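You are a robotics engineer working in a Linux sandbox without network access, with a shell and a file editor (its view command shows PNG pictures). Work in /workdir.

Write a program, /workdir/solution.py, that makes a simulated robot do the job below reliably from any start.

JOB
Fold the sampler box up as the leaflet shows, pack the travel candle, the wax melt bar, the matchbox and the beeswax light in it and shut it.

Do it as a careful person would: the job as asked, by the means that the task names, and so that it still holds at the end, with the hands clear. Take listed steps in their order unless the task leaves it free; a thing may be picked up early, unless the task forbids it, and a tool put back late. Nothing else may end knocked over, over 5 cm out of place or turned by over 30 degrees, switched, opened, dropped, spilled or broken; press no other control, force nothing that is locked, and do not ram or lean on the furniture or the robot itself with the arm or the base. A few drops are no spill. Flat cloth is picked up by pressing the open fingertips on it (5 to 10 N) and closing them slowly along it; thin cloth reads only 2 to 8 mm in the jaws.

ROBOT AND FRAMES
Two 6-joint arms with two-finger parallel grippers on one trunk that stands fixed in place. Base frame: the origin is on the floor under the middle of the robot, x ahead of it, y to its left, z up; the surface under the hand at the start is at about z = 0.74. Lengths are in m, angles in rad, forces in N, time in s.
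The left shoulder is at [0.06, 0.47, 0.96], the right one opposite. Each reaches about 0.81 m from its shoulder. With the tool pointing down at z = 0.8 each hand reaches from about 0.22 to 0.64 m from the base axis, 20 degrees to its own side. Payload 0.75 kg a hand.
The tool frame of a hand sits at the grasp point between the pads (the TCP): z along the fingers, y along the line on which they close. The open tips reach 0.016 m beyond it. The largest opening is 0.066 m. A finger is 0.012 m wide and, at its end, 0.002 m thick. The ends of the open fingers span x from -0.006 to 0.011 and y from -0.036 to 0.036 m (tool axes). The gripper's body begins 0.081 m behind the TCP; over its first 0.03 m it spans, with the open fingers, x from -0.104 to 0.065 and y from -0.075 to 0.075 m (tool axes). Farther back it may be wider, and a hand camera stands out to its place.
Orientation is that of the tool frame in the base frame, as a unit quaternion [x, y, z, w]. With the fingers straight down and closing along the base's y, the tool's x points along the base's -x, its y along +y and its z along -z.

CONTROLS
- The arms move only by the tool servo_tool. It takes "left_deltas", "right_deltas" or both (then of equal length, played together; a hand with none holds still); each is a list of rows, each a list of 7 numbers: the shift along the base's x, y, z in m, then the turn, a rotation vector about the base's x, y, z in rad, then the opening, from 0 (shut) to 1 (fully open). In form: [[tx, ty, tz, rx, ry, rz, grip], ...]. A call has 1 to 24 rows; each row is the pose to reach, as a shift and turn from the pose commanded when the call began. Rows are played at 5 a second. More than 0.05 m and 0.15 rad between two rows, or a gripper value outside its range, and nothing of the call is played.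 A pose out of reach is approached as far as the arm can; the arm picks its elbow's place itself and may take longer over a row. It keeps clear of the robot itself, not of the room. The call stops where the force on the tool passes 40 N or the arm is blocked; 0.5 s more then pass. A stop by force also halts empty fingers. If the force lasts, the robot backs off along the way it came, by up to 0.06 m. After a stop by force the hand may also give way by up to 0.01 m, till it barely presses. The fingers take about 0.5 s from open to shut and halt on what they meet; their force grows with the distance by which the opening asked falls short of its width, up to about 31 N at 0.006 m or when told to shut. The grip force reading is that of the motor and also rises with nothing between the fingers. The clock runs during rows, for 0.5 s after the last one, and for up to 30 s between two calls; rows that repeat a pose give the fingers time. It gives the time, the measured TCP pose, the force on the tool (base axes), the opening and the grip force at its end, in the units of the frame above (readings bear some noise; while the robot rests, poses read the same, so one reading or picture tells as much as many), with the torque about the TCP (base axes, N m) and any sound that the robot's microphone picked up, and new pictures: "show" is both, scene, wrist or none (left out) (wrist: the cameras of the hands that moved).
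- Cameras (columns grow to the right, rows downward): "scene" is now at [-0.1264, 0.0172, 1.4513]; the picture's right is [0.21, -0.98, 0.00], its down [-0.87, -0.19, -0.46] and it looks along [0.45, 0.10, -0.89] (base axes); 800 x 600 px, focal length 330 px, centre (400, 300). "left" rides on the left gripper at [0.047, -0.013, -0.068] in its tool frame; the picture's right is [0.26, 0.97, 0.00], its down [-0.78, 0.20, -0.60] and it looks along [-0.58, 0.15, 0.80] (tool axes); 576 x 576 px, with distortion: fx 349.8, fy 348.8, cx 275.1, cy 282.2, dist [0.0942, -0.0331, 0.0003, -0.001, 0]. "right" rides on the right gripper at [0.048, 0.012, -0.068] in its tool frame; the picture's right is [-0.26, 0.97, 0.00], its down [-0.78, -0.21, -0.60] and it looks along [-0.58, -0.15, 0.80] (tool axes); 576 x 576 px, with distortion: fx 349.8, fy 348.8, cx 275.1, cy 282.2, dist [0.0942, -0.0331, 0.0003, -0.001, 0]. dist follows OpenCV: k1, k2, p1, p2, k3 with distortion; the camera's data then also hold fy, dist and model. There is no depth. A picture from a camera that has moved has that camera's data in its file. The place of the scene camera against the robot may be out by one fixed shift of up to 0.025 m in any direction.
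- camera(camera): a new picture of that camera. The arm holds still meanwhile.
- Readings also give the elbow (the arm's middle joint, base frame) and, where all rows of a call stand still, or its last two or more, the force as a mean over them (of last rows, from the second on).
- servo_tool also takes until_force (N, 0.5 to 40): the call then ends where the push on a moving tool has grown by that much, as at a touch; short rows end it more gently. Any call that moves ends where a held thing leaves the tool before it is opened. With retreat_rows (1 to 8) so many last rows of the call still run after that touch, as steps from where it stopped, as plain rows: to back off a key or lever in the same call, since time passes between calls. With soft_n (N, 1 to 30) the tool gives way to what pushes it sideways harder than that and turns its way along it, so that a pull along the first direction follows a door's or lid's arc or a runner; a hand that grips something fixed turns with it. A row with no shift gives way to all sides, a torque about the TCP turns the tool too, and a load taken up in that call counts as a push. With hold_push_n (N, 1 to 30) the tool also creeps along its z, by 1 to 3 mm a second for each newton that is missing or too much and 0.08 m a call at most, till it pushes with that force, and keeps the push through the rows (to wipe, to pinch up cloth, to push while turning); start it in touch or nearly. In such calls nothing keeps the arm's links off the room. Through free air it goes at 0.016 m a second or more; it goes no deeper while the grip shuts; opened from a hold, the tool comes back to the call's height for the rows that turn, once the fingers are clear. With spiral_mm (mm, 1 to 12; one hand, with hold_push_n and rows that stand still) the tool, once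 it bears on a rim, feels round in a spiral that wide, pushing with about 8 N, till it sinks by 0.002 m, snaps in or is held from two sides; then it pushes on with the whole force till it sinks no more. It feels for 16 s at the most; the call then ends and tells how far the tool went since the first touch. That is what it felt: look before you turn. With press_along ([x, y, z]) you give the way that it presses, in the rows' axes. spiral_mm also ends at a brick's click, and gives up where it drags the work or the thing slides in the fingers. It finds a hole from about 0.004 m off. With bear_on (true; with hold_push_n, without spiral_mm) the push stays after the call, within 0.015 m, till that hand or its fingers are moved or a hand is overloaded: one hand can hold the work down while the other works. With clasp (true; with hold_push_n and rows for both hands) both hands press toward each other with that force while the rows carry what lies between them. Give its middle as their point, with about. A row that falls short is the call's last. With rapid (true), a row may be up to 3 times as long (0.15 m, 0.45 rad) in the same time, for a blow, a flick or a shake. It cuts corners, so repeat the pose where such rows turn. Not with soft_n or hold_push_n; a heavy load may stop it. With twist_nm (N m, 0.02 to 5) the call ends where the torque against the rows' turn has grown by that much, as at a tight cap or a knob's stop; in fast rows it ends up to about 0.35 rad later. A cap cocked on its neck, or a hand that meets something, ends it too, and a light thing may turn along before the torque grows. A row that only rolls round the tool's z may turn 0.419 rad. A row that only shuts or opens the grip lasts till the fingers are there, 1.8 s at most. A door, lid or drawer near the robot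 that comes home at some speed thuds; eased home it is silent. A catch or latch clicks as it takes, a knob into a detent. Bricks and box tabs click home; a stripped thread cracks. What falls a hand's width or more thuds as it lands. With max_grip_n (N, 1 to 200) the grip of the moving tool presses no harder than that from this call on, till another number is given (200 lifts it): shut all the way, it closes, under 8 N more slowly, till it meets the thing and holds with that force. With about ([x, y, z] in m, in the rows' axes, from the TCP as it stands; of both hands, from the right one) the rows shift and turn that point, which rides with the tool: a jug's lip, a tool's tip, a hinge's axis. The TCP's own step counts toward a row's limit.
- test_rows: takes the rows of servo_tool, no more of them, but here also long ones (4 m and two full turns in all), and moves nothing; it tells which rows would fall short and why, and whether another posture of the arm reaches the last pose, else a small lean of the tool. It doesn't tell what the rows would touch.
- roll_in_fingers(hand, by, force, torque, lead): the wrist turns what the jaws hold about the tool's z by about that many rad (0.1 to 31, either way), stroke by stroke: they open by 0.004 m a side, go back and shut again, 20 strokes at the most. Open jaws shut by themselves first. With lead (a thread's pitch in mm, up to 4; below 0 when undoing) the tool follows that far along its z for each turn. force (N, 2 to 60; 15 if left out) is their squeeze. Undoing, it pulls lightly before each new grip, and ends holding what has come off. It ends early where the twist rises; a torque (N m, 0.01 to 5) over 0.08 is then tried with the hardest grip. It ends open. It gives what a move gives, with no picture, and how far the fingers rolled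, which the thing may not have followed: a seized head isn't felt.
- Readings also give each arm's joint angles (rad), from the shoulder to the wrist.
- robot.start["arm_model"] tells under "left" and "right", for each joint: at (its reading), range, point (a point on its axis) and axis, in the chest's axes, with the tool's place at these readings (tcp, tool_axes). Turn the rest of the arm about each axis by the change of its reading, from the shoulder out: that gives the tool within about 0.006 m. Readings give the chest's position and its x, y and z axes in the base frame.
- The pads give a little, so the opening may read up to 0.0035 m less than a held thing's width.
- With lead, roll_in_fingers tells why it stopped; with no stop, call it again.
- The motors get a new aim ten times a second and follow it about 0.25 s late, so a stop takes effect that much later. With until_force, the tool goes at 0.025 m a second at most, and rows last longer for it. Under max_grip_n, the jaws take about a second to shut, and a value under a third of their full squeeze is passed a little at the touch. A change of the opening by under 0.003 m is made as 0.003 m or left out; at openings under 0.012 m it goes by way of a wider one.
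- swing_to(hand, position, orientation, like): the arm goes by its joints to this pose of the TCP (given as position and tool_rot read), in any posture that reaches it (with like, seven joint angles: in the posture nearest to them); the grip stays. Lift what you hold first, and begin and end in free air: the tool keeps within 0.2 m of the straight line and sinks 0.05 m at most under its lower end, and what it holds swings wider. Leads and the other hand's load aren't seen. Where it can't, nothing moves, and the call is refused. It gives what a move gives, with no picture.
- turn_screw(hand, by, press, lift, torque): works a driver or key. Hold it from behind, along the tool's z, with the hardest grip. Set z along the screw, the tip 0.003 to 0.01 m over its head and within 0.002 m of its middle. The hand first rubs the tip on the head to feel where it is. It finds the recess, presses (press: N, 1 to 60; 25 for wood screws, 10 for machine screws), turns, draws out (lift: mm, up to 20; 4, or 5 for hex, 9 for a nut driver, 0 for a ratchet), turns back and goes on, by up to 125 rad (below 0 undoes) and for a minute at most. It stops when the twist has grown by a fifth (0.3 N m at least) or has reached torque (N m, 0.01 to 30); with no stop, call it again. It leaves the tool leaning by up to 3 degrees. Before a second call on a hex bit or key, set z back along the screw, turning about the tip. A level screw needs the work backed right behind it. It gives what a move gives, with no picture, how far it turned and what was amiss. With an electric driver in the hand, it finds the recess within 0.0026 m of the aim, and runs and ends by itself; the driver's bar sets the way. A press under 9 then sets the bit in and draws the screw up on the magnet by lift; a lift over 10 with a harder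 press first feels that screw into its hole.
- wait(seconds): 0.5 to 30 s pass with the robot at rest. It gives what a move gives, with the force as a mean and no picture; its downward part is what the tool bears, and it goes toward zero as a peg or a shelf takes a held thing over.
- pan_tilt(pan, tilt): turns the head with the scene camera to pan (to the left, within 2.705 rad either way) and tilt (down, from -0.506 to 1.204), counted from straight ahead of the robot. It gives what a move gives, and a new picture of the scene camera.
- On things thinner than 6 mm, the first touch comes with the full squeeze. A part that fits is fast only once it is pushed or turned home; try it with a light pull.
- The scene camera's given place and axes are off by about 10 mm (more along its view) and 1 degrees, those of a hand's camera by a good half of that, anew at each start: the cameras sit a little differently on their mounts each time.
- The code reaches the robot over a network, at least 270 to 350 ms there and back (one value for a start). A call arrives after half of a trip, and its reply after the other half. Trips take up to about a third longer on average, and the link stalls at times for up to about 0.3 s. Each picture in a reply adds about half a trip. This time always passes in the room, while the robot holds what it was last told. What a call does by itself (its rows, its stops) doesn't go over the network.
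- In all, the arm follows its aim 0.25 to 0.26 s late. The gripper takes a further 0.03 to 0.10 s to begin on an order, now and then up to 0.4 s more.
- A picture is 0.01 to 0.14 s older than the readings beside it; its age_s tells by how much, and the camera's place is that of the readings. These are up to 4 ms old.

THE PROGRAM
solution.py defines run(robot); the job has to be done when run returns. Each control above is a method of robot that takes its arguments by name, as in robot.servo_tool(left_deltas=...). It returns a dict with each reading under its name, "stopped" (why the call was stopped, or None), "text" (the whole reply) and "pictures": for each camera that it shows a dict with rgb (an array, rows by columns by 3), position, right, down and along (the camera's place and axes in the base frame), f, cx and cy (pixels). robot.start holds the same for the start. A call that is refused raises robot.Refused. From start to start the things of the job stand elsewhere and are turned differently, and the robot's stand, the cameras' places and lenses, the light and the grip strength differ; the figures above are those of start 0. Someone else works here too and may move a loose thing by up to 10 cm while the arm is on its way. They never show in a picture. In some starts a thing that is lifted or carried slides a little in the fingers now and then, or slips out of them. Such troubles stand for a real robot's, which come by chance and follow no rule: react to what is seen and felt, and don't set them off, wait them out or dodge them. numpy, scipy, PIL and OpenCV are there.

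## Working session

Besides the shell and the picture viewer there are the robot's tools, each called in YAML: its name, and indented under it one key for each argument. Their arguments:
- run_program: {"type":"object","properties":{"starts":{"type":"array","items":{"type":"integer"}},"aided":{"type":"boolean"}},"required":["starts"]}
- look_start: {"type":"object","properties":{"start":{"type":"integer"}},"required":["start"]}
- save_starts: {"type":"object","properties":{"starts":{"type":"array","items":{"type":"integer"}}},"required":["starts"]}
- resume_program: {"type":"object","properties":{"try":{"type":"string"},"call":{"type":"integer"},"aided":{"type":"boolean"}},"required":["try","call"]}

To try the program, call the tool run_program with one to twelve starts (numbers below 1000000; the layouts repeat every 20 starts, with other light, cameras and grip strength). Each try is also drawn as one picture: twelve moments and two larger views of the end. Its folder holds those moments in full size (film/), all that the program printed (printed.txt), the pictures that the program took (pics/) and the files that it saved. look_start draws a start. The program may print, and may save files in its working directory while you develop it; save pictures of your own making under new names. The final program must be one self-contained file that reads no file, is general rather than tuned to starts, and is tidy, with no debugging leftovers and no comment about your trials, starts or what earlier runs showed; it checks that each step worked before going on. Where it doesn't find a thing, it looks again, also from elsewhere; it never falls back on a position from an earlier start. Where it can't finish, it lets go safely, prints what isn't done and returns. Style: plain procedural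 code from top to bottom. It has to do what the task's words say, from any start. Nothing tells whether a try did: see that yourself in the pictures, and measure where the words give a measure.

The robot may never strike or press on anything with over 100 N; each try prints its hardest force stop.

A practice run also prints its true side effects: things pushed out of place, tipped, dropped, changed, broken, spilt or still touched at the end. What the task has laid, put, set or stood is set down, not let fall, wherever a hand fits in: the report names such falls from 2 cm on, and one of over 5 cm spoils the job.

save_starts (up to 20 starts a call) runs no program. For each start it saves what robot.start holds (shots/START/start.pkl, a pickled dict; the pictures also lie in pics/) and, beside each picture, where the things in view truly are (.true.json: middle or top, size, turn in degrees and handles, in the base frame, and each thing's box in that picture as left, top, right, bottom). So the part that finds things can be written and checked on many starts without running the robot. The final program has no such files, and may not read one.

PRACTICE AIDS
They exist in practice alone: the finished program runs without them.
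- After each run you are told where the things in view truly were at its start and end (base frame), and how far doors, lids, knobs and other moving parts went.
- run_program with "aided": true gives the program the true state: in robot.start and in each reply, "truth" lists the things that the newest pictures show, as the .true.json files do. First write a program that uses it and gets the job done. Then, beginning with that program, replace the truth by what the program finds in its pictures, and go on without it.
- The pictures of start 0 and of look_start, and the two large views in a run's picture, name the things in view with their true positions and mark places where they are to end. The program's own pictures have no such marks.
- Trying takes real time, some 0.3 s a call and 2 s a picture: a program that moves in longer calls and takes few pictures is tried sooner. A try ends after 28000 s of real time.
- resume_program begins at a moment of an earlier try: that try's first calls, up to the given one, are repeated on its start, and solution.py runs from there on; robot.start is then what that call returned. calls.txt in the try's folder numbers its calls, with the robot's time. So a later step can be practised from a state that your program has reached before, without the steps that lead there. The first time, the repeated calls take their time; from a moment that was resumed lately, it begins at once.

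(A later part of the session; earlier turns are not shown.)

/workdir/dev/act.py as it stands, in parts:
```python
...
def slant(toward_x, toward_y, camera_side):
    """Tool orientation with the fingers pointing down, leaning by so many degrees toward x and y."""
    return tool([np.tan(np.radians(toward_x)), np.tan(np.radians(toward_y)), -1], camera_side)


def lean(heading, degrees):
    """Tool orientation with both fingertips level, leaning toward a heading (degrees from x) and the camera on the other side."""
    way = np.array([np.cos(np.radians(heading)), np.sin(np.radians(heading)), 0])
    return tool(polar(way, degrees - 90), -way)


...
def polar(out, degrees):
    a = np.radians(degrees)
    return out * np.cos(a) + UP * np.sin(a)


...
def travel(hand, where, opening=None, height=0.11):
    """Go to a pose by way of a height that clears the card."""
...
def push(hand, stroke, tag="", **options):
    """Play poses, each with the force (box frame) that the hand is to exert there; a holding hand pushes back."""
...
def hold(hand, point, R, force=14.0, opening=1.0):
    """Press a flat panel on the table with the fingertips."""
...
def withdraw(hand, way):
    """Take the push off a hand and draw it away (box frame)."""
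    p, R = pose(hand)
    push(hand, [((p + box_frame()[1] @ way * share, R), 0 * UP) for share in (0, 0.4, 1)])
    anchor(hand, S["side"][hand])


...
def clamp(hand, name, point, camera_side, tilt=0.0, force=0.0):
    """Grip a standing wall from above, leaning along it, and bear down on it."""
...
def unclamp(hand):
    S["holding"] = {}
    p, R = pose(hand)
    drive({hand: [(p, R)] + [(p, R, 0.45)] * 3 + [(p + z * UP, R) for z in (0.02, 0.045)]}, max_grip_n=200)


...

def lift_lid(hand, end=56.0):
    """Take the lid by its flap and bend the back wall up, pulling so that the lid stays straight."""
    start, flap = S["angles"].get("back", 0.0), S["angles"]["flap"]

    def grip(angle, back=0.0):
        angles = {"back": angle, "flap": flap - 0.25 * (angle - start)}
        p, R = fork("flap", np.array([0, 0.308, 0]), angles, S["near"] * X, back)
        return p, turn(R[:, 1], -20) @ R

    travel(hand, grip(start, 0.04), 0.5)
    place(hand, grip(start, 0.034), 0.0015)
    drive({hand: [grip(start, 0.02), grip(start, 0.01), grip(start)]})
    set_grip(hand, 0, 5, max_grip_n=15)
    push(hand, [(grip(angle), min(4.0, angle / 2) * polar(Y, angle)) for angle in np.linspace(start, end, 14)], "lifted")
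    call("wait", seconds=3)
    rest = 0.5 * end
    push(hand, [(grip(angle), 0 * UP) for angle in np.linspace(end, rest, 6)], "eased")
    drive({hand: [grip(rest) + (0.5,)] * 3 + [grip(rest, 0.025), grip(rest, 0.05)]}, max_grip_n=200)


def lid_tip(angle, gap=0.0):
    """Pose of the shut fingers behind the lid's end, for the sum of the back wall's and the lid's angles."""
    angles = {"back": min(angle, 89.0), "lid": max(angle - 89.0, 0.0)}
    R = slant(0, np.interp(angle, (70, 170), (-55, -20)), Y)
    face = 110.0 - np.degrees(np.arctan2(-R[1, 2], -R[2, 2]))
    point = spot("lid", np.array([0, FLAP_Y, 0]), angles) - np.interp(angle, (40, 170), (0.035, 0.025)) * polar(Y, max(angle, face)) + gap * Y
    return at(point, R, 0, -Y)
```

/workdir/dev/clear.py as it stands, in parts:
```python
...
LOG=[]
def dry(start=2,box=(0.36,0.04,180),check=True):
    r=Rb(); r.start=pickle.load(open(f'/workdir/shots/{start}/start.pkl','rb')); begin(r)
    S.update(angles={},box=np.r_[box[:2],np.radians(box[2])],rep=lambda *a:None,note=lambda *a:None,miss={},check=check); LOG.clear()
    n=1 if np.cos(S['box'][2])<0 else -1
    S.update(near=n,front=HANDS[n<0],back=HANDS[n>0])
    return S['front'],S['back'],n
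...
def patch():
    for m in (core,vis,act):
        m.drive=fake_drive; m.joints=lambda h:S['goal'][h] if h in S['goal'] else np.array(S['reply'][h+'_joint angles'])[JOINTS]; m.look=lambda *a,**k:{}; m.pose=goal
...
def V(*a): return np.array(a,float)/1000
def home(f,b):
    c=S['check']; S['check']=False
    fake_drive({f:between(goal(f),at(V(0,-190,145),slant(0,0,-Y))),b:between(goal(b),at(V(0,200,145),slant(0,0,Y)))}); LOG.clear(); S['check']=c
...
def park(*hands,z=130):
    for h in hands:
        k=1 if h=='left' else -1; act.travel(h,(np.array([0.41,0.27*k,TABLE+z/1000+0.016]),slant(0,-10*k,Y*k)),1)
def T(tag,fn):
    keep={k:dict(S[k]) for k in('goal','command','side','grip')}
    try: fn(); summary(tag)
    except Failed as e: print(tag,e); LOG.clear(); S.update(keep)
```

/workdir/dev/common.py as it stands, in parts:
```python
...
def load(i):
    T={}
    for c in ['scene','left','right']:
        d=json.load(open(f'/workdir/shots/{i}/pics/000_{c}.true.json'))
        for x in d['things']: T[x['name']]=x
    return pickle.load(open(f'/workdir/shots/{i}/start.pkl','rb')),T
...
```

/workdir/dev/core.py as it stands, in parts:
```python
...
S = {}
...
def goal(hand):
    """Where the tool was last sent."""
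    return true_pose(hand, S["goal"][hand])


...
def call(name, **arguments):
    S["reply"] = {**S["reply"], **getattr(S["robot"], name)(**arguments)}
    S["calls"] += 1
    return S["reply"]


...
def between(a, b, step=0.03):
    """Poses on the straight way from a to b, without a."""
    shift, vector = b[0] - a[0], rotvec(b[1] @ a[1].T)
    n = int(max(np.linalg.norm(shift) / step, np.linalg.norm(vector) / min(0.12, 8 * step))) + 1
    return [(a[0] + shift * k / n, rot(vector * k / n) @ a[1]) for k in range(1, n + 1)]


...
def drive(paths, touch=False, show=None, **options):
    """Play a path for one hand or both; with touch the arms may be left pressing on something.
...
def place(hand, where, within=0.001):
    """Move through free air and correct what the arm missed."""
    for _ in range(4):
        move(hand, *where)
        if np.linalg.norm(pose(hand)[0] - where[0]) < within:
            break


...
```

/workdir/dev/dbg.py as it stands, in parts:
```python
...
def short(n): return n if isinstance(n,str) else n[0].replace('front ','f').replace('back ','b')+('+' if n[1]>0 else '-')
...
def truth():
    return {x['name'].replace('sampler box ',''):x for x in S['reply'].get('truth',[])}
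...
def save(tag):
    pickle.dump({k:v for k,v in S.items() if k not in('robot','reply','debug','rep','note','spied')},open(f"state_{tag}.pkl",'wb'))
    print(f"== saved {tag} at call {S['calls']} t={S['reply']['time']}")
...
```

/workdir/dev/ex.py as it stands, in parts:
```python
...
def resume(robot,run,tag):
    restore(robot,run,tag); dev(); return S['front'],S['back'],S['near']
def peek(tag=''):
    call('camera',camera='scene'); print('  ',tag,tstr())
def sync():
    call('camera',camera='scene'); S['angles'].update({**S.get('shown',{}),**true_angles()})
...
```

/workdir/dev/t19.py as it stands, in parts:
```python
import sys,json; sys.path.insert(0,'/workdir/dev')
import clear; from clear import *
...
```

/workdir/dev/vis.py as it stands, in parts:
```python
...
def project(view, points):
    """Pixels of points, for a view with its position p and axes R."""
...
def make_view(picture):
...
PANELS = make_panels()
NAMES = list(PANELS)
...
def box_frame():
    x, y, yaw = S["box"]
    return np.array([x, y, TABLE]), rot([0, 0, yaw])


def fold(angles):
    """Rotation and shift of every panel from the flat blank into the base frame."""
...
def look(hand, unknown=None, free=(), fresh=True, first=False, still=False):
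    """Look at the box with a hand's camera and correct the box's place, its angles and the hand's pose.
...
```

```bash
cd /workdir; sed -i 's/"flap": flap - 0.25 \* (angle - start)}/"flap": flap}/; s/def lift_lid(hand, end=56.0)/def lift_lid(hand, end=50.0)/; s/min(4.0, angle \/ 2) \* polar(Y, angle)/min(2.5, angle \/ 2) * polar(Y, angle)/' dev/act.py
cat > dev/t20.py <<'EOF'
import sys,json; sys.path.insert(0,'/workdir/dev')
import clear; from clear import *
clear.patch(); from act import *; import act
act.call=lambda *a,**k:None
for start,m in ((2,1),(1,-1)):
 for yy,tilt in ((45,35),(10,30),(-20,30)):
  f,b,n=dry(start,(0.385,0,180 if m>0 else 0)); home(f,b); park(f,b); LOG.clear()
  S['angles']={('side',n):90,('side',-n):90,**{(e+' ear',s):85 for e in('front','back') for s in(1,-1)},'front':90,'top':90,'inner':90,'flap':99,('wing',1):90,('wing',-1):90}
  T(f'clamp {yy} {tilt}',lambda:clamp(f,('side',n),V(128*n,yy,0),Y,tilt*n,10)); print((goal(f)[1][:,2]@box_frame()[1]).round(2))
  T('lift',lambda:lift_lid(b)); S['angles']['back']=18
 T('un',lambda:(unclamp(f),park(b,z=200)))
 T('hold',lambda:hold(f,V(0,-79,52),lean(90,38),6,0.5))
 T('trav',lambda:travel(b,lid_tip(18,0.03),0,0.17))
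 for a in (18,40,60,90,100,110,120,135,150,160,170,180):
    S['angles'].update(back=min(a,89),lid=max(a-89,0)); T(f'a{a}',lambda:act.drive({b:between(goal(b),lid_tip(a))[-1:]}))
EOF
python3 dev/t20.py
```

```text
clamp 45 35 | pitch l=24
[ 0.02  0.53 -0.85]
lift | pitch l=24
clamp 10 30 | pitch l=26
[ 0.02  0.46 -0.89]
lift | 
clamp -20 30 | pitch l=24
[ 0.02  0.46 -0.89]
lift | pitch l=24
un | pitch l=24
hold | 
trav | 
a18 | 
a40 | 
a60 | 
a90 | 
a100 | 
a110 | 
a120 | 
a135 | 
a150 | 
a160 | hands=13(d405/d405)
a170 | hands=1(d405/d405)
a180 | hands=1(d405/d405)
clamp 45 35 the right hand cannot reach [ 0.319 -0.013  0.857]
[ 0.    0.17 -0.98]
lift | 
clamp 10 30 the right hand cannot reach [ 0.307 -0.011  0.853]
[ 0.    0.17 -0.98]
lift | 
clamp -20 30 the right hand cannot reach [ 0.299 -0.02   0.803]
[ 0.    0.17 -0.98]
lift | 
un | 
hold | 
trav | 
a18 | 
a40 | 
a60 | 
a90 | 
a100 | 
a110 | 
a120 | 
a135 | 
a150 | 
a160 | hands=13(d405/d405)
a170 | hands=1(d405/d405)
a180 | hands=1(d405/d405)
```

```bash
cd /workdir; sed -i 's/np.interp(angle, (70, 170), (-55, -20))/np.interp(angle, (70, 160), (-55, -38))/; s/np.interp(angle, (40, 170), (0.035, 0.025))/np.interp(angle, (120, 170), (0.035, 0.045))/' dev/act.py
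sed -i 's/tilt\*n,10/tilt,10/; s/((45,35),(10,30),(-20,30))/((30,30),)/; s/lean(90,38)/lean(90,42)/' dev/t20.py; python3 dev/t20.py | grep -v '| $'
cat > solution.py <<'EOF'
import sys; sys.path.insert(0,'/workdir/dev')
from ex import *
@guarded
def run(robot):
    f,b,n=resume(robot,'078','a'); S['quiet']=('down','dwelt','in'); sync(); S['show']='wrist'
    look(f); clamp(f,('side',n),V(128*n,30,0),Y,30,10)
    look(b); lift_lid(b); unclamp(f); park(f); park(b,height=0.2); look(b,free=['back','lid']); sync(); save('b')
    if S['angles']['back']<10: return
    a0=S['angles']['back']+0.75*S['angles']['lid']
    hold(f,V(0,-79,52),lean(90,42),6,0.5)
    travel(b,lid_tip(a0,0.035),0,0.17); place(b,lid_tip(a0,0.01),0.003)
    for lo,hi in ((a0,45),(45,70),(70,90),(90,105),(105,122),(122,135),(135,150),(150,160),(160,168),(168,175)):
        push(b,[(lid_tip(a),1.0*polar(Y,a+90)) for a in np.linspace(lo,hi,5)[1:]],'shut')
    S['holding']={}; withdraw(f,V(0,-40,30)); save('c')
    push(b,[(lid_tip(180),-k*UP) for k in (1,3,5,7,7)],'press'); call('wait',seconds=5); save('d')
    withdraw(b,0.06*UP); peek('released'); park(f,b,height=0.2); call('wait',seconds=10); peek('end')
EOF
```

```text
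[ 0.02  0.46 -0.89]
[-0.02  0.46 -0.89]
```

resume_program:
  try: "078_start2"
  call: 653
  aided: true

```text
start 2: the program ran to its end; ended at 1546 s after 52 calls; force stops 0; side effects: none; picture: runs/079_start2/film.png
truly, at the start (base frame, m): sampler box middle [0.409, 0.002, 0.741], turned -174.0 degrees; travel candle middle [0.472, -0.392, 0.75], turned -117.0 degrees; sampler box inside top [0.409, 0.0, 0.743], turned -174.0 degrees; wax melt bar middle [0.298, -0.356, 0.749], turned -61.0 degrees; matchbox middle [0.671, -0.171, 0.748], turned 128.0 degrees; beeswax light middle [0.515, 0.232, 0.749], turned 166.0 degrees; sampler box right side middle [0.299, -0.009, 0.741], turned to 0.0 degrees (shut 90.0, open 0.0); sampler box front wall middle [0.398, 0.108, 0.741], turned to -0.0 degrees (shut 90.0, open 0.0); sampler box right front ear middle [0.288, 0.098, 0.741], turned to -0.0 degrees (shut 90.0, open 0.0); sampler box right lid wing middle [0.33, -0.218, 0.741], turned to 0.0 degrees (shut 90.0, open 0.0); sampler box wall top middle [0.396, 0.135, 0.741], turned to -0.0 degrees (shut 90.0, open 0.0); sampler box lid middle [0.43, -0.204, 0.741], turned to 0.0 degrees (shut 90.0, open 0.0); sampler box inner wall middle [0.393, 0.163, 0.741], turned to 0.0 degrees (shut 90.0, open 0.0); sampler box right back ear middle [0.31, -0.114, 0.741], turned to 0.0 degrees (shut 90.0, open 0.0); sampler box back wall middle [0.42, -0.104, 0.741], turned to -0.0 degrees (shut 90.0, open 0.0); sampler box lid flap middle [0.44, -0.3, 0.741], turned to 0.0 degrees (shut 90.0, open 0.0)
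truly, at the end (base frame, m): sampler box middle [0.387, 0.007, 0.741], turned 179.0 degrees; sampler box lid flap middle [0.388, 0.072, 0.815], turned to 97.1 degrees (shut 90.0, open 0.0); sampler box wall top middle [0.388, 0.086, 0.791], turned to 86.5 degrees (shut 90.0, open 0.0); sampler box front wall middle [0.388, 0.089, 0.766], turned to 89.4 degrees (shut 90.0, open 0.0); sampler box inner wall middle [0.388, 0.082, 0.767], turned to 92.6 degrees (shut 90.0, open 0.0); sampler box back wall middle [0.385, -0.076, 0.766], turned to 85.7 degrees (shut 90.0, open 0.0); sampler box lid middle [0.386, -0.004, 0.813], turned to 77.3 degrees (shut 90.0, open 0.0); sampler box left lid wing middle [0.469, 0.002, 0.796], turned to 88.7 degrees (shut 90.0, open 0.0); sampler box right lid wing middle [0.304, 0.006, 0.796], turned to 87.6 degrees (shut 90.0, open 0.0); sampler box left side middle [0.473, 0.006, 0.766], turned to 90.7 degrees (shut 90.0, open 0.0); sampler box right side middle [0.3, 0.009, 0.766], turned to 89.5 degrees (shut 90.0, open 0.0); box leaflet middle [0.724, 0.101, 0.873], turned -88.0 degrees
truly, parts that move: sampler box right side turns from 90 (shut) to 0 (open) degrees: 0 at the start, 0 to 90.5 on the way, 89.5 at the end; sampler box front wall turns from 90 (shut) to 0 (open) degrees: -0 at the start, -0 to 89.5 on the way, 89.4 at the end; sampler box right front ear turns from 90 (shut) to 0 (open) degrees: -0 at the start, -0 to 89.6 on the way, 89.6 at the end; sampler box right lid wing turns from 90 (shut) to 0 (open) degrees: 0 at the start, 0 to 87.9 on the way, 87.6 at the end; sampler box wall top turns from 90 (shut) to 0 (open) degrees: -0 at the start, -0 to 87.3 on the way, 86.5 at the end; sampler box lid turns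 from 90 (shut) to 0 (open) degrees: 0 at the start, -0.1 to 92.8 on the way, 77.3 at the end; sampler box inner wall turns from 90 (shut) to 0 (open) degrees: 0 at the start, 0 to 93.2 on the way, 92.6 at the end; sampler box right back ear turns from 90 (shut) to 0 (open) degrees: 0 at the start, 0 to 84.5 on the way, 80.7 at the end
#655 look l 0.89 rot=(-0.0 -0.1 -1.4) d=(10.6 -4.0 -1.3)  TRUE  box=(390 8 0) -180
#664 look r 0.66 rot=(1.1 -0.6 0.6) d=(2.4 3.6 0.1)  TRUE  box=(389 8 0) 180
#669 lifted r tip=(-4.3 203.2 158.0) miss=(2.5 -3.9 -6.8) F=(6 6 -4) w=2.4  TRUE back=36 lid=17 flap=95 bear+=84 box=(389 10 1) -180
#671 eased r tip=(-2.4 257.0 92.6) miss=(0.2 -2.8 -1.1) F=(-4 -8 -5) w=2.0  TRUE back=19 lid=8 flap=97 bear+=81 box=(389 10 0) 179
#677 look r 0.67 rot=(0.6 0.2 0.6) d=(1.8 -1.6 -4.3) back=15[13, 13] lid=-4[0, 0] TRUE back=12 lid=6 box=(389 9 0) 179
== saved b at call 678 t=1478.4
#680 look l 0.85 rot=(0.5 1.0 0.3) d=(2.9 -0.2 0.3)  TRUE  box=(389 9 0) 179
#687 shut r tip=(1.6 200.9 118.7) miss=(2.0 0.3 -1.7) F=(0 2 -5) w=0.0  TRUE back=28 lid=24 box=(388 11 3) 178 tilt=2
#688 shut r tip=(4.1 134.2 160.3) miss=(3.5 -0.7 -3.2) F=(5 4 1) w=0.0  TRUE back=58 lid=21 box=(388 12 0) 178
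#689 shut r tip=(1.1 78.9 172.1) miss=(-0.2 0.3 -1.2) F=(4 4 1) w=0.0  TRUE back=76 box=(388 12 0) 178
#690 shut r tip=(1.4 48.5 167.6) miss=(-0.1 0.4 -1.2) F=(5 5 2) w=0.0  TRUE back=86 box=(388 12 0) 178
#691 shut r tip=(0.8 17.1 154.2) miss=(-0.6 0.6 0.2) F=(4 6 2) w=0.0  TRUE back=90 lid=30 box=(388 12 0) 178
#692 shut r tip=(1.3 4.2 136.1) miss=(-0.2 -0.7 1.0) F=(4 6 2) w=0.0  TRUE lid=40 box=(388 12 0) 178
#693 shut r tip=(1.4 -11.0 110.7) miss=(0.2 -0.7 1.5) F=(4 7 1) w=0.0  TRUE lid=54 box=(388 11 0) 178
#694 shut r tip=(0.7 -18.6 92.4) miss=(-0.3 -2.3 1.9) F=(6 6 2) w=0.0  TRUE lid=65 box=(388 11 0) 178
#695 shut r tip=(1.0 -22.1 77.9) miss=(0.2 -3.3 2.7) F=(4 5 4) w=0.0  TRUE lid=74 box=(388 11 0) 178
#696 shut r tip=(0.6 -23.4 64.7) miss=(-0.0 -3.2 2.7) F=(4 5 3) w=0.0  TRUE lid=81 box=(388 11 0) 178
== saved c at call 697 t=1518.0
#698 press r tip=(3.8 -17.0 45.8) miss=(0.2 -3.9 8.1) F=(-2 -3 9) w=0.0  TRUE lid=92 box=(387 8 0) 179
== saved d at call 699 t=1526.2
   released TRUE back=86 lid=77 box=(387 7 0) 179
   end TRUE  box=(387 7 0) 179
== saved z at call 705 t=1545.2
```

View /workdir/runs/079_start2/film.png

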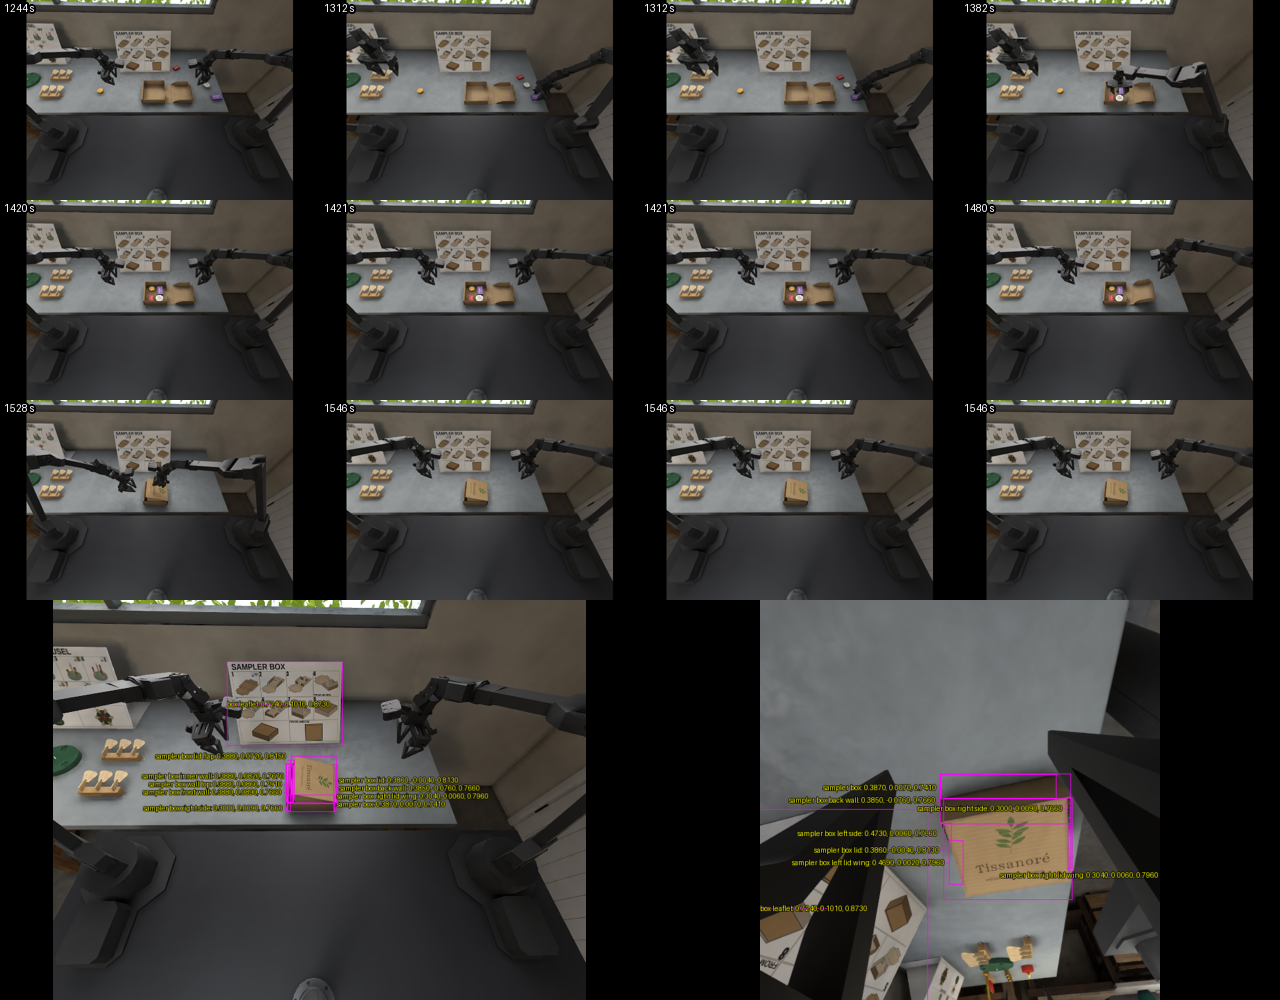

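```bash
cd /workdir; cat > solution.py <<'EOF'
import sys; sys.path.insert(0,'/workdir/dev')
from ex import *
def ang(tag):
    call('camera',camera='scene'); t=truth(); print(tag,{k:t[k]['now'] for k in('back wall','lid','lid flap','right lid wing','left lid wing') if k in t},re.findall('heard.*',S['heard'])[-2:]); S['heard']=''
@guarded
def run(robot):
    f,b,n=resume(robot,'079','z'); S['quiet']=('down','dwelt','in'); sync(); S['heard']=''
    R=slant(0,-15,Y)
    for y,force,dwell in ((-62,6,0.5),(-62,14,5),(-62,10,30),(-62,10,120)):
        travel(b,at(V(0,y+12,105),R,0.5),0.5,0.13)
        push(b,[(at(V(0,y+k*12,53+k*42),R,0.5),0*UP) for k in np.linspace(1,0,7)]+[(at(V(0,y,53),R,0.5),-k*force*UP) for k in (0.3,0.6,1,1)],'press')
        while dwell>0: call('wait',seconds=min(30,dwell)); dwell-=30
        ang('pressed')
        push(b,[(at(V(0,y+k*6,53+k*50),R,0.5),0*UP) for k in np.linspace(0,1,16)]); ang('released'); call('wait',seconds=20); ang('later')
EOF
```

```text
(no output)
```

resume_program:
  try: "079_start2"
  call: 705
  aided: true

```text
start 2: the program ran to its end; ended at 1838 s after 36 calls; force stops 0; side effects: none; picture: runs/080_start2/film.png
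truly, at the start (base frame, m): sampler box middle [0.409, 0.002, 0.741], turned -174.0 degrees; travel candle middle [0.472, -0.392, 0.75], turned -117.0 degrees; sampler box inside top [0.409, 0.0, 0.743], turned -174.0 degrees; wax melt bar middle [0.298, -0.356, 0.749], turned -61.0 degrees; matchbox middle [0.671, -0.171, 0.748], turned 128.0 degrees; beeswax light middle [0.515, 0.232, 0.749], turned 166.0 degrees; sampler box right side middle [0.299, -0.009, 0.741], turned to 0.0 degrees (shut 90.0, open 0.0); sampler box front wall middle [0.398, 0.108, 0.741], turned to -0.0 degrees (shut 90.0, open 0.0); sampler box right front ear middle [0.288, 0.098, 0.741], turned to -0.0 degrees (shut 90.0, open 0.0); sampler box right lid wing middle [0.33, -0.218, 0.741], turned to 0.0 degrees (shut 90.0, open 0.0); sampler box wall top middle [0.396, 0.135, 0.741], turned to -0.0 degrees (shut 90.0, open 0.0); sampler box lid middle [0.43, -0.204, 0.741], turned to 0.0 degrees (shut 90.0, open 0.0); sampler box inner wall middle [0.393, 0.163, 0.741], turned to 0.0 degrees (shut 90.0, open 0.0); sampler box right back ear middle [0.31, -0.114, 0.741], turned to 0.0 degrees (shut 90.0, open 0.0); sampler box back wall middle [0.42, -0.104, 0.741], turned to -0.0 degrees (shut 90.0, open 0.0); sampler box lid flap middle [0.44, -0.3, 0.741], turned to 0.0 degrees (shut 90.0, open 0.0)
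truly, at the end (base frame, m): sampler box middle [0.386, 0.005, 0.741], turned 179.0 degrees; travel candle middle [0.342, -0.021, 0.753], turned -133.0 degrees; sampler box inside top [0.386, 0.003, 0.743], turned 179.0 degrees; wax melt bar middle [0.413, -0.029, 0.752], turned 0.0 degrees; matchbox middle [0.347, 0.039, 0.751], turned 179.0 degrees; beeswax light middle [0.432, 0.035, 0.752], turned -158.0 degrees; sampler box lid flap middle [0.387, 0.07, 0.805], turned to 98.8 degrees (shut 90.0, open 0.0); sampler box wall top middle [0.388, 0.083, 0.791], turned to 86.6 degrees (shut 90.0, open 0.0); sampler box lid middle [0.386, -0.005, 0.808], turned to 80.8 degrees (shut 90.0, open 0.0); sampler box inner wall middle [0.388, 0.079, 0.767], turned to 92.6 degrees (shut 90.0, open 0.0); sampler box front wall middle [0.388, 0.087, 0.766], turned to 89.4 degrees (shut 90.0, open 0.0); sampler box left lid wing middle [0.468, 0.0, 0.79], turned to 88.5 degrees (shut 90.0, open 0.0); sampler box right lid wing middle [0.303, 0.004, 0.79], turned to 87.7 degrees (shut 90.0, open 0.0); sampler box left side middle [0.472, 0.003, 0.766], turned to 90.6 degrees (shut 90.0, open 0.0); sampler box right side middle [0.299, 0.007, 0.766], turned to 89.7 degrees (shut 90.0, open 0.0); sampler box back wall middle [0.384, -0.078, 0.766], turned to 86.2 degrees (shut 90.0, open 0.0)
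truly, parts that move: sampler box right side turns from 90 (shut) to 0 (open) degrees: 0 at the start, 0 to 90.5 on the way, 89.7 at the end; sampler box front wall turns from 90 (shut) to 0 (open) degrees: -0 at the start, -0 to 89.4 on the way, 89.4 at the end; sampler box right front ear turns from 90 (shut) to 0 (open) degrees: -0 at the start, -0 to 89.6 on the way, 89.6 at the end; sampler box right lid wing turns from 90 (shut) to 0 (open) degrees: 0 at the start, 0 to 87.9 on the way, 87.7 at the end; sampler box wall top turns from 90 (shut) to 0 (open) degrees: -0 at the start, -0 to 86.7 on the way, 86.6 at the end; sampler box lid turns from 90 (shut) to 0 (open) degrees: 0 at the start, -0.1 to 95.1 on the way, 80.8 at the end; sampler box inner wall turns from 90 (shut) to 0 (open) degrees: 0 at the start, 0 to 92.6 on the way, 92.6 at the end; sampler box right back ear turns from 90 (shut) to 0 (open) degrees: 0 at the start, 0 to 89.3 on the way, 89.3 at the end
#708 press r tip=(4.0 -54.9 42.8) miss=(2.6 0.8 2.9) F=(-1 1 5) w=33.0  
pressed {'lid': 95.1, 'lid flap': 98.0, 'right lid wing': 87.9, 'left lid wing': 88.2} []
released {'lid': 86.1, 'lid flap': 99.0, 'right lid wing': 87.8, 'left lid wing': 88.3} []
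later {'lid': 86.1, 'lid flap': 99.0, 'right lid wing': 87.8, 'left lid wing': 88.3} []
#716 press r tip=(4.3 -53.6 42.1) miss=(1.4 -6.0 21.2) F=(3 4 8) w=33.0  
pressed {'lid': 95.1, 'lid flap': 99.8, 'right lid wing': 87.9, 'left lid wing': 88.2} []
released {'lid': 88.7, 'lid flap': 99.1, 'right lid wing': 87.8, 'left lid wing': 88.2} []
later {'lid': 88.7, 'lid flap': 99.1, 'right lid wing': 87.8, 'left lid wing': 88.2} []
#724 press r tip=(2.1 -53.8 51.2) miss=(0.3 -1.9 20.8) F=(-2 -3 2) w=33.0  
pressed {'lid': 94.0, 'lid flap': 99.0, 'right lid wing': 87.8, 'left lid wing': 88.1} []
released {'lid': 81.4, 'lid flap': 99.0, 'right lid wing': 87.8, 'left lid wing': 88.5} []
later {'lid': 81.4, 'lid flap': 99.0, 'right lid wing': 87.8, 'left lid wing': 88.5} []
#732 press r tip=(4.1 -52.0 51.6) miss=(2.1 -0.2 21.3) F=(8 11 1) w=33.0  
pressed {'lid': 94.1, 'lid flap': 98.8, 'right lid wing': 87.8, 'left lid wing': 88.0} []
released {'lid': 80.8, 'lid flap': 98.8, 'right lid wing': 87.7, 'left lid wing': 88.5} []
later {'lid': 80.8, 'lid flap': 98.8, 'right lid wing': 87.7, 'left lid wing': 88.5} []
== saved z at call 741 t=1837.0
```

```bash
cd /workdir; cat > dev/t26.py <<'EOF'
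import sys; sys.path.insert(0,'dev')
from dbg import *
import collections
C=collections.Counter(); rows=[]
for f in sorted(glob.glob('runs/*/views/*.pkl')):
    v,A,box,free,TA,TB=pickle.load(open(f,'rb'))
    if free: rows.append((f[5:8]+'/'+f.split('/')[-1][:-4],[(short(k),round(TA[k]) if k in TA else None) for k in free]))
print(len(glob.glob('runs/*/views/*.pkl')),len(rows))
print('; '.join(f"{a} "+','.join(f'{k}={t}' for k,t in b) for a,b in rows))
EOF
python3 dev/t26.py
```

```text
267 114
017/037l side+=0; 017/044l side+=0; 017/051l side+=0; 017/058l side+=0; 017/068l side-=0; 017/075l side-=0; 017/082l side-=0; 017/089l side-=0; 019/038l side+=0; 019/045l side+=0; 019/052l side+=0; 019/058l side+=0; 020/045l side+=6; 020/059l side-=0; 020/071l side-=0; 020/083l side-=0; 022/053r lid=3; 024/012l side+=0; 024/022l side+=1; 024/032l side+=1; 024/043l side-=0; 025/010l side+=0; 025/020l side+=28; 025/031l side-=0; 026/040r side+=0; 026/050r side+=0; 026/058r side+=0; 026/072r side+=77; 027/033l side-=0; 027/034r side+=0; 027/044l side-=0; 027/045r side+=1; 028/040r side+=0; 028/050r side+=26; 028/085l side-=0; 028/095l side-=0; 028/103l side-=0; 029/085l side-=0; 029/095l side-=6; 030/085l side-=0; 030/095l side-=8; 030/104l side-=22; 031/085r side+=47; 032/122l side-=0; 032/131l side-=5; 032/141l side-=50; 034/234r bear+=None,side+=None; 035/283r bear-=None,side-=None; 035/294l fear+=75,fear-=75,side+=75,side-=75; 036/307l front=0; 036/318l front=18; 038/328l front=39; 041/312r wing+=1; 041/324r wing-=0; 042/348r wing+=0; 042/360r wing-=3; 043/338l top=6,inner=4; 043/353l top=8,inner=9; 043/367l top=10,inner=19; 044/311l front=0; 044/329l front=-1; 047/317l inner=37; 047/327l inner=89,top=1; 047/339l front=27,inner=89,top=2; 048/350l front=None,inner=89; 049/167r side+=77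; 050/236l side-=71; 051/286l fear+=None,fear-=None; 051/302l fear+=None,fear-=None; 051/343r bear+=None,bear-=None; 051/360r bear+=None,bear-=None; 052/385l inner=0; 052/397l inner=18; 052/407l inner=18,front=0; 052/419l inner=13,front=0; 052/428l inner=13,front=0; 052/437l inner=12,front=0; 060/397l top=None; 060/407l top=None; 060/415l top=None; 060/424l front=0; 060/434l front=0; 060/444l front=0; 061/394l top=None; 064/388l top=None; 070/467l wing+=0; 070/478l wing+=0; 070/488l wing+=0; 070/497l wing+=0; 070/522r wing-=5; 070/533r wing-=34; 070/543r wing-=101; 070/557r flap=3; 070/568r flap=33; 070/578r flap=92; 071/457l wing+=0; 071/468l wing+=9; 071/483r wing-=0; 071/494r wing-=4; 071/498r flap=0; 071/509r flap=33; 072/468l wing+=9; 072/476l wing+=37; 072/485l wing+=88; 072/507r flap=32; 072/516r flap=99; 072/530r wing-=4; 072/541r wing-=32; 073/585r back=None; 074/592r back=None; 075/584r back=0,lid=None; 076/598r back=6,lid=-2; 077/598r back=17,lid=4; 079/677r back=12,lid=6
```

```bash
cd /workdir; cat > dev/t27.py <<'EOF'
import pickle,cv2,numpy as np,glob
fs=['072/485l','072/516r','049/167r','050/236l','079/655l','078/614r']
ims=[]
for f in fs:
    v=pickle.load(open(glob.glob(f'runs/{f[:3]}*/views/{f[4:]}.pkl')[0],'rb'))[0]
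    ims.append((255*(v['rgb'][:480,20:553,::-1]/255.)**0.8).astype(np.uint8))
cv2.imwrite('pics/m.png',np.vstack([np.hstack(ims[:3]),np.hstack(ims[3:])]))
EOF
python3 dev/t27.py
```

```text
(no output)
```

View /workdir/pics/m.png

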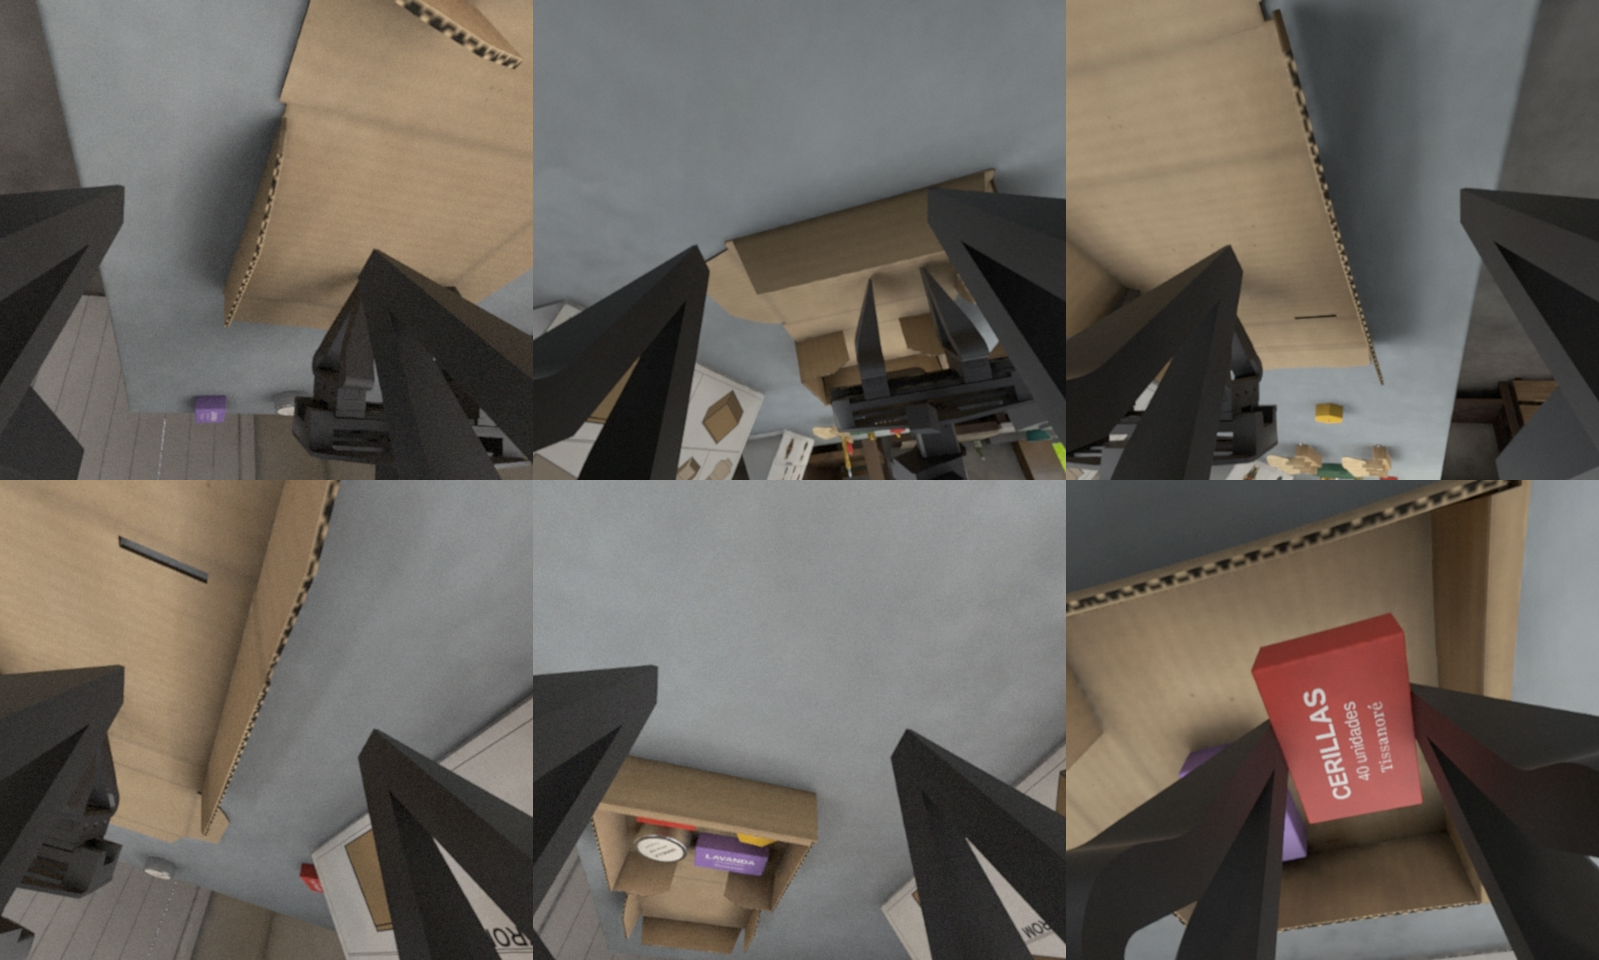

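```bash
cd /workdir; cat > dev/t28.py <<'EOF'
import sys; sys.path.insert(0,'dev')
from dbg import *
import vis,find,collections,time
from multiprocessing import Pool
def load(f):
    k,A,box,free,TA,TB=pickle.load(open(f,'rb'))
    pic=dict(rgb=k['rgb'],position=k['p'],right=k['R'][:,0],down=k['R'][:,1],along=k['R'][:,2],f=k['focal'][0],fy=k['focal'][1],cx=k['centre'][0],cy=k['centre'][1],dist=k['dist'])
    v=make_view(pic); v.update(tcp=k['tcp'],arm=k['arm'].astype(np.float32),card=k['card'],camera=f[-5]); return v,A,box,free,TA,TB
RANGE=lambda n,a:(0,70) if a<55 else (50,115)
def one(f):
    v,A,box,free,TA,TB=load(f); out=[]
    if TB is None: return out
    A={**A,**TA}; rng=np.random.default_rng(0)
    for name in TA:
        if name in('front','top','inner','back','lid') or (TA[name]<2 and name not in free): continue
        S.update(box=box.copy(),angles=dict(A),shift={'h':np.zeros(3)},twist={'h':np.eye(3)},table={},debug=lambda *a:None)
        R,t=fold(A); k=NAMES.index(name); o=PANELS[name]['outline']; c=R[k]@np.r_[o.mean(0),0]+t[k]; u=project(v,c)
        if np.linalg.norm(c-v['p'])>0.27 or not(40<u[0]<536 and 30<u[1]<400) or v['arm'][int(u[1]),int(u[0])]: continue
        vis.hand_view=find.hand_view=lambda *a,**k:v
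        S['angles'][name]=TA[name]+rng.choice([-15,15]); seen=getattr(find,'look')('h',unknown={name:RANGE(name,TA[name])})
        out.append((f[5:8]+'/'+f.split('/')[-1][:-4],name,TA[name],S['angles'][name] if seen else None,seen and seen.get(name)))
    return out
if __name__=='__main__':
    t0=time.time(); fs=[f for f in sorted(glob.glob('runs/*/views/*.pkl')) if f[5:8]>='028']
    with Pool(2) as p: R=sum(p.map(one,fs),[])
    G=collections.defaultdict(list)
    for f,n,t,e,s in R: G[(n if isinstance(n,str) else n[0],t>55)].append((f,t,e,s))
    for k,v in sorted(G.items()):
        E=np.array([e-t for f,t,e,s in v if e is not None]); print(k,len(v),'none',len(v)-len(E),'bias %.1f'%np.median(E),'p50/90',np.percentile(np.abs(E),[50,90]).round(1),' '.join(f'{f}:{t:.0f}>{e:.0f}{list(s)}' for f,t,e,s in v if e is not None and abs(e-t)>3.5))
    print(time.time()-t0)
EOF
OMP_NUM_THREADS=1 python3 dev/t28.py
```

```text
('back ear', True) 5 none 0 bias -1.2 p50/90 [1.2 1.5] 
('flap', False) 5 none 0 bias -3.7 p50/90 [3.7 3.8] 070/568r:33>30[60, 71] 071/509r:33>30[66, 71] 072/507r:32>28[64, 71]
('flap', True) 16 none 0 bias 3.7 p50/90 [ 4.7 49.2] 070/578r:92>97[16, 49] 072/519r:99>50[0, 0] 072/530r:99>50[0, 0] 072/541r:99>50[0, 0] 073/573r:99>103[40, 71] 073/585r:95>72[0, 0] 074/592r:97>104[59, 64] 075/574r:99>103[47, 67] 076/598r:97>101[49, 63] 077/585r:99>103[51, 64] 077/598r:90>95[21, 71] 079/664r:99>103[55, 67] 079/677r:97>103[24, 71]
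('front ear', True) 84 none 0 bias -1.8 p50/90 [2.4 7.9] 038/328l:75>70[10, 28] 038/328l:75>95[14, 51] 047/339l:75>81[5, 14] 048/350l:75>50[0, 0] 048/350l:75>81[6, 16] 052/397l:75>81[22, 47] 052/397l:76>83[23, 51] 053/418l:76>72[29, 43] 053/429l:81>52[2, 4] 053/429l:77>96[0, 0] 058/408l:75>71[34, 43] 058/419l:75>71[31, 42] 058/429l:75>67[16, 43] 058/429l:76>68[20, 51] 060/397l:75>71[32, 43] 060/397l:76>72[40, 51] 061/394l:75>69[23, 44] 064/330l:87>93[11, 33] 064/388l:80>74[26, 43] 065/418l:88>83[7, 8] 066/408l:88>83[6, 7] 070/434l:90>52[0, 0] 070/434l:90>100[0, 0] 078/614r:90>96[9, 31] 079/680l:90>107[2, 9]
('side', False) 17 none 0 bias 0.7 p50/90 [0.8 1. ] 
('side', True) 25 none 0 bias -0.3 p50/90 [0.9 3.4] 048/343r:73>67[13, 13] 049/167r:77>72[0, 0]
('wing', False) 14 none 0 bias -0.3 p50/90 [0.4 1.7] 
('wing', True) 7 none 0 bias -0.9 p50/90 [1.1 2.2] 
30.1238272190094
```

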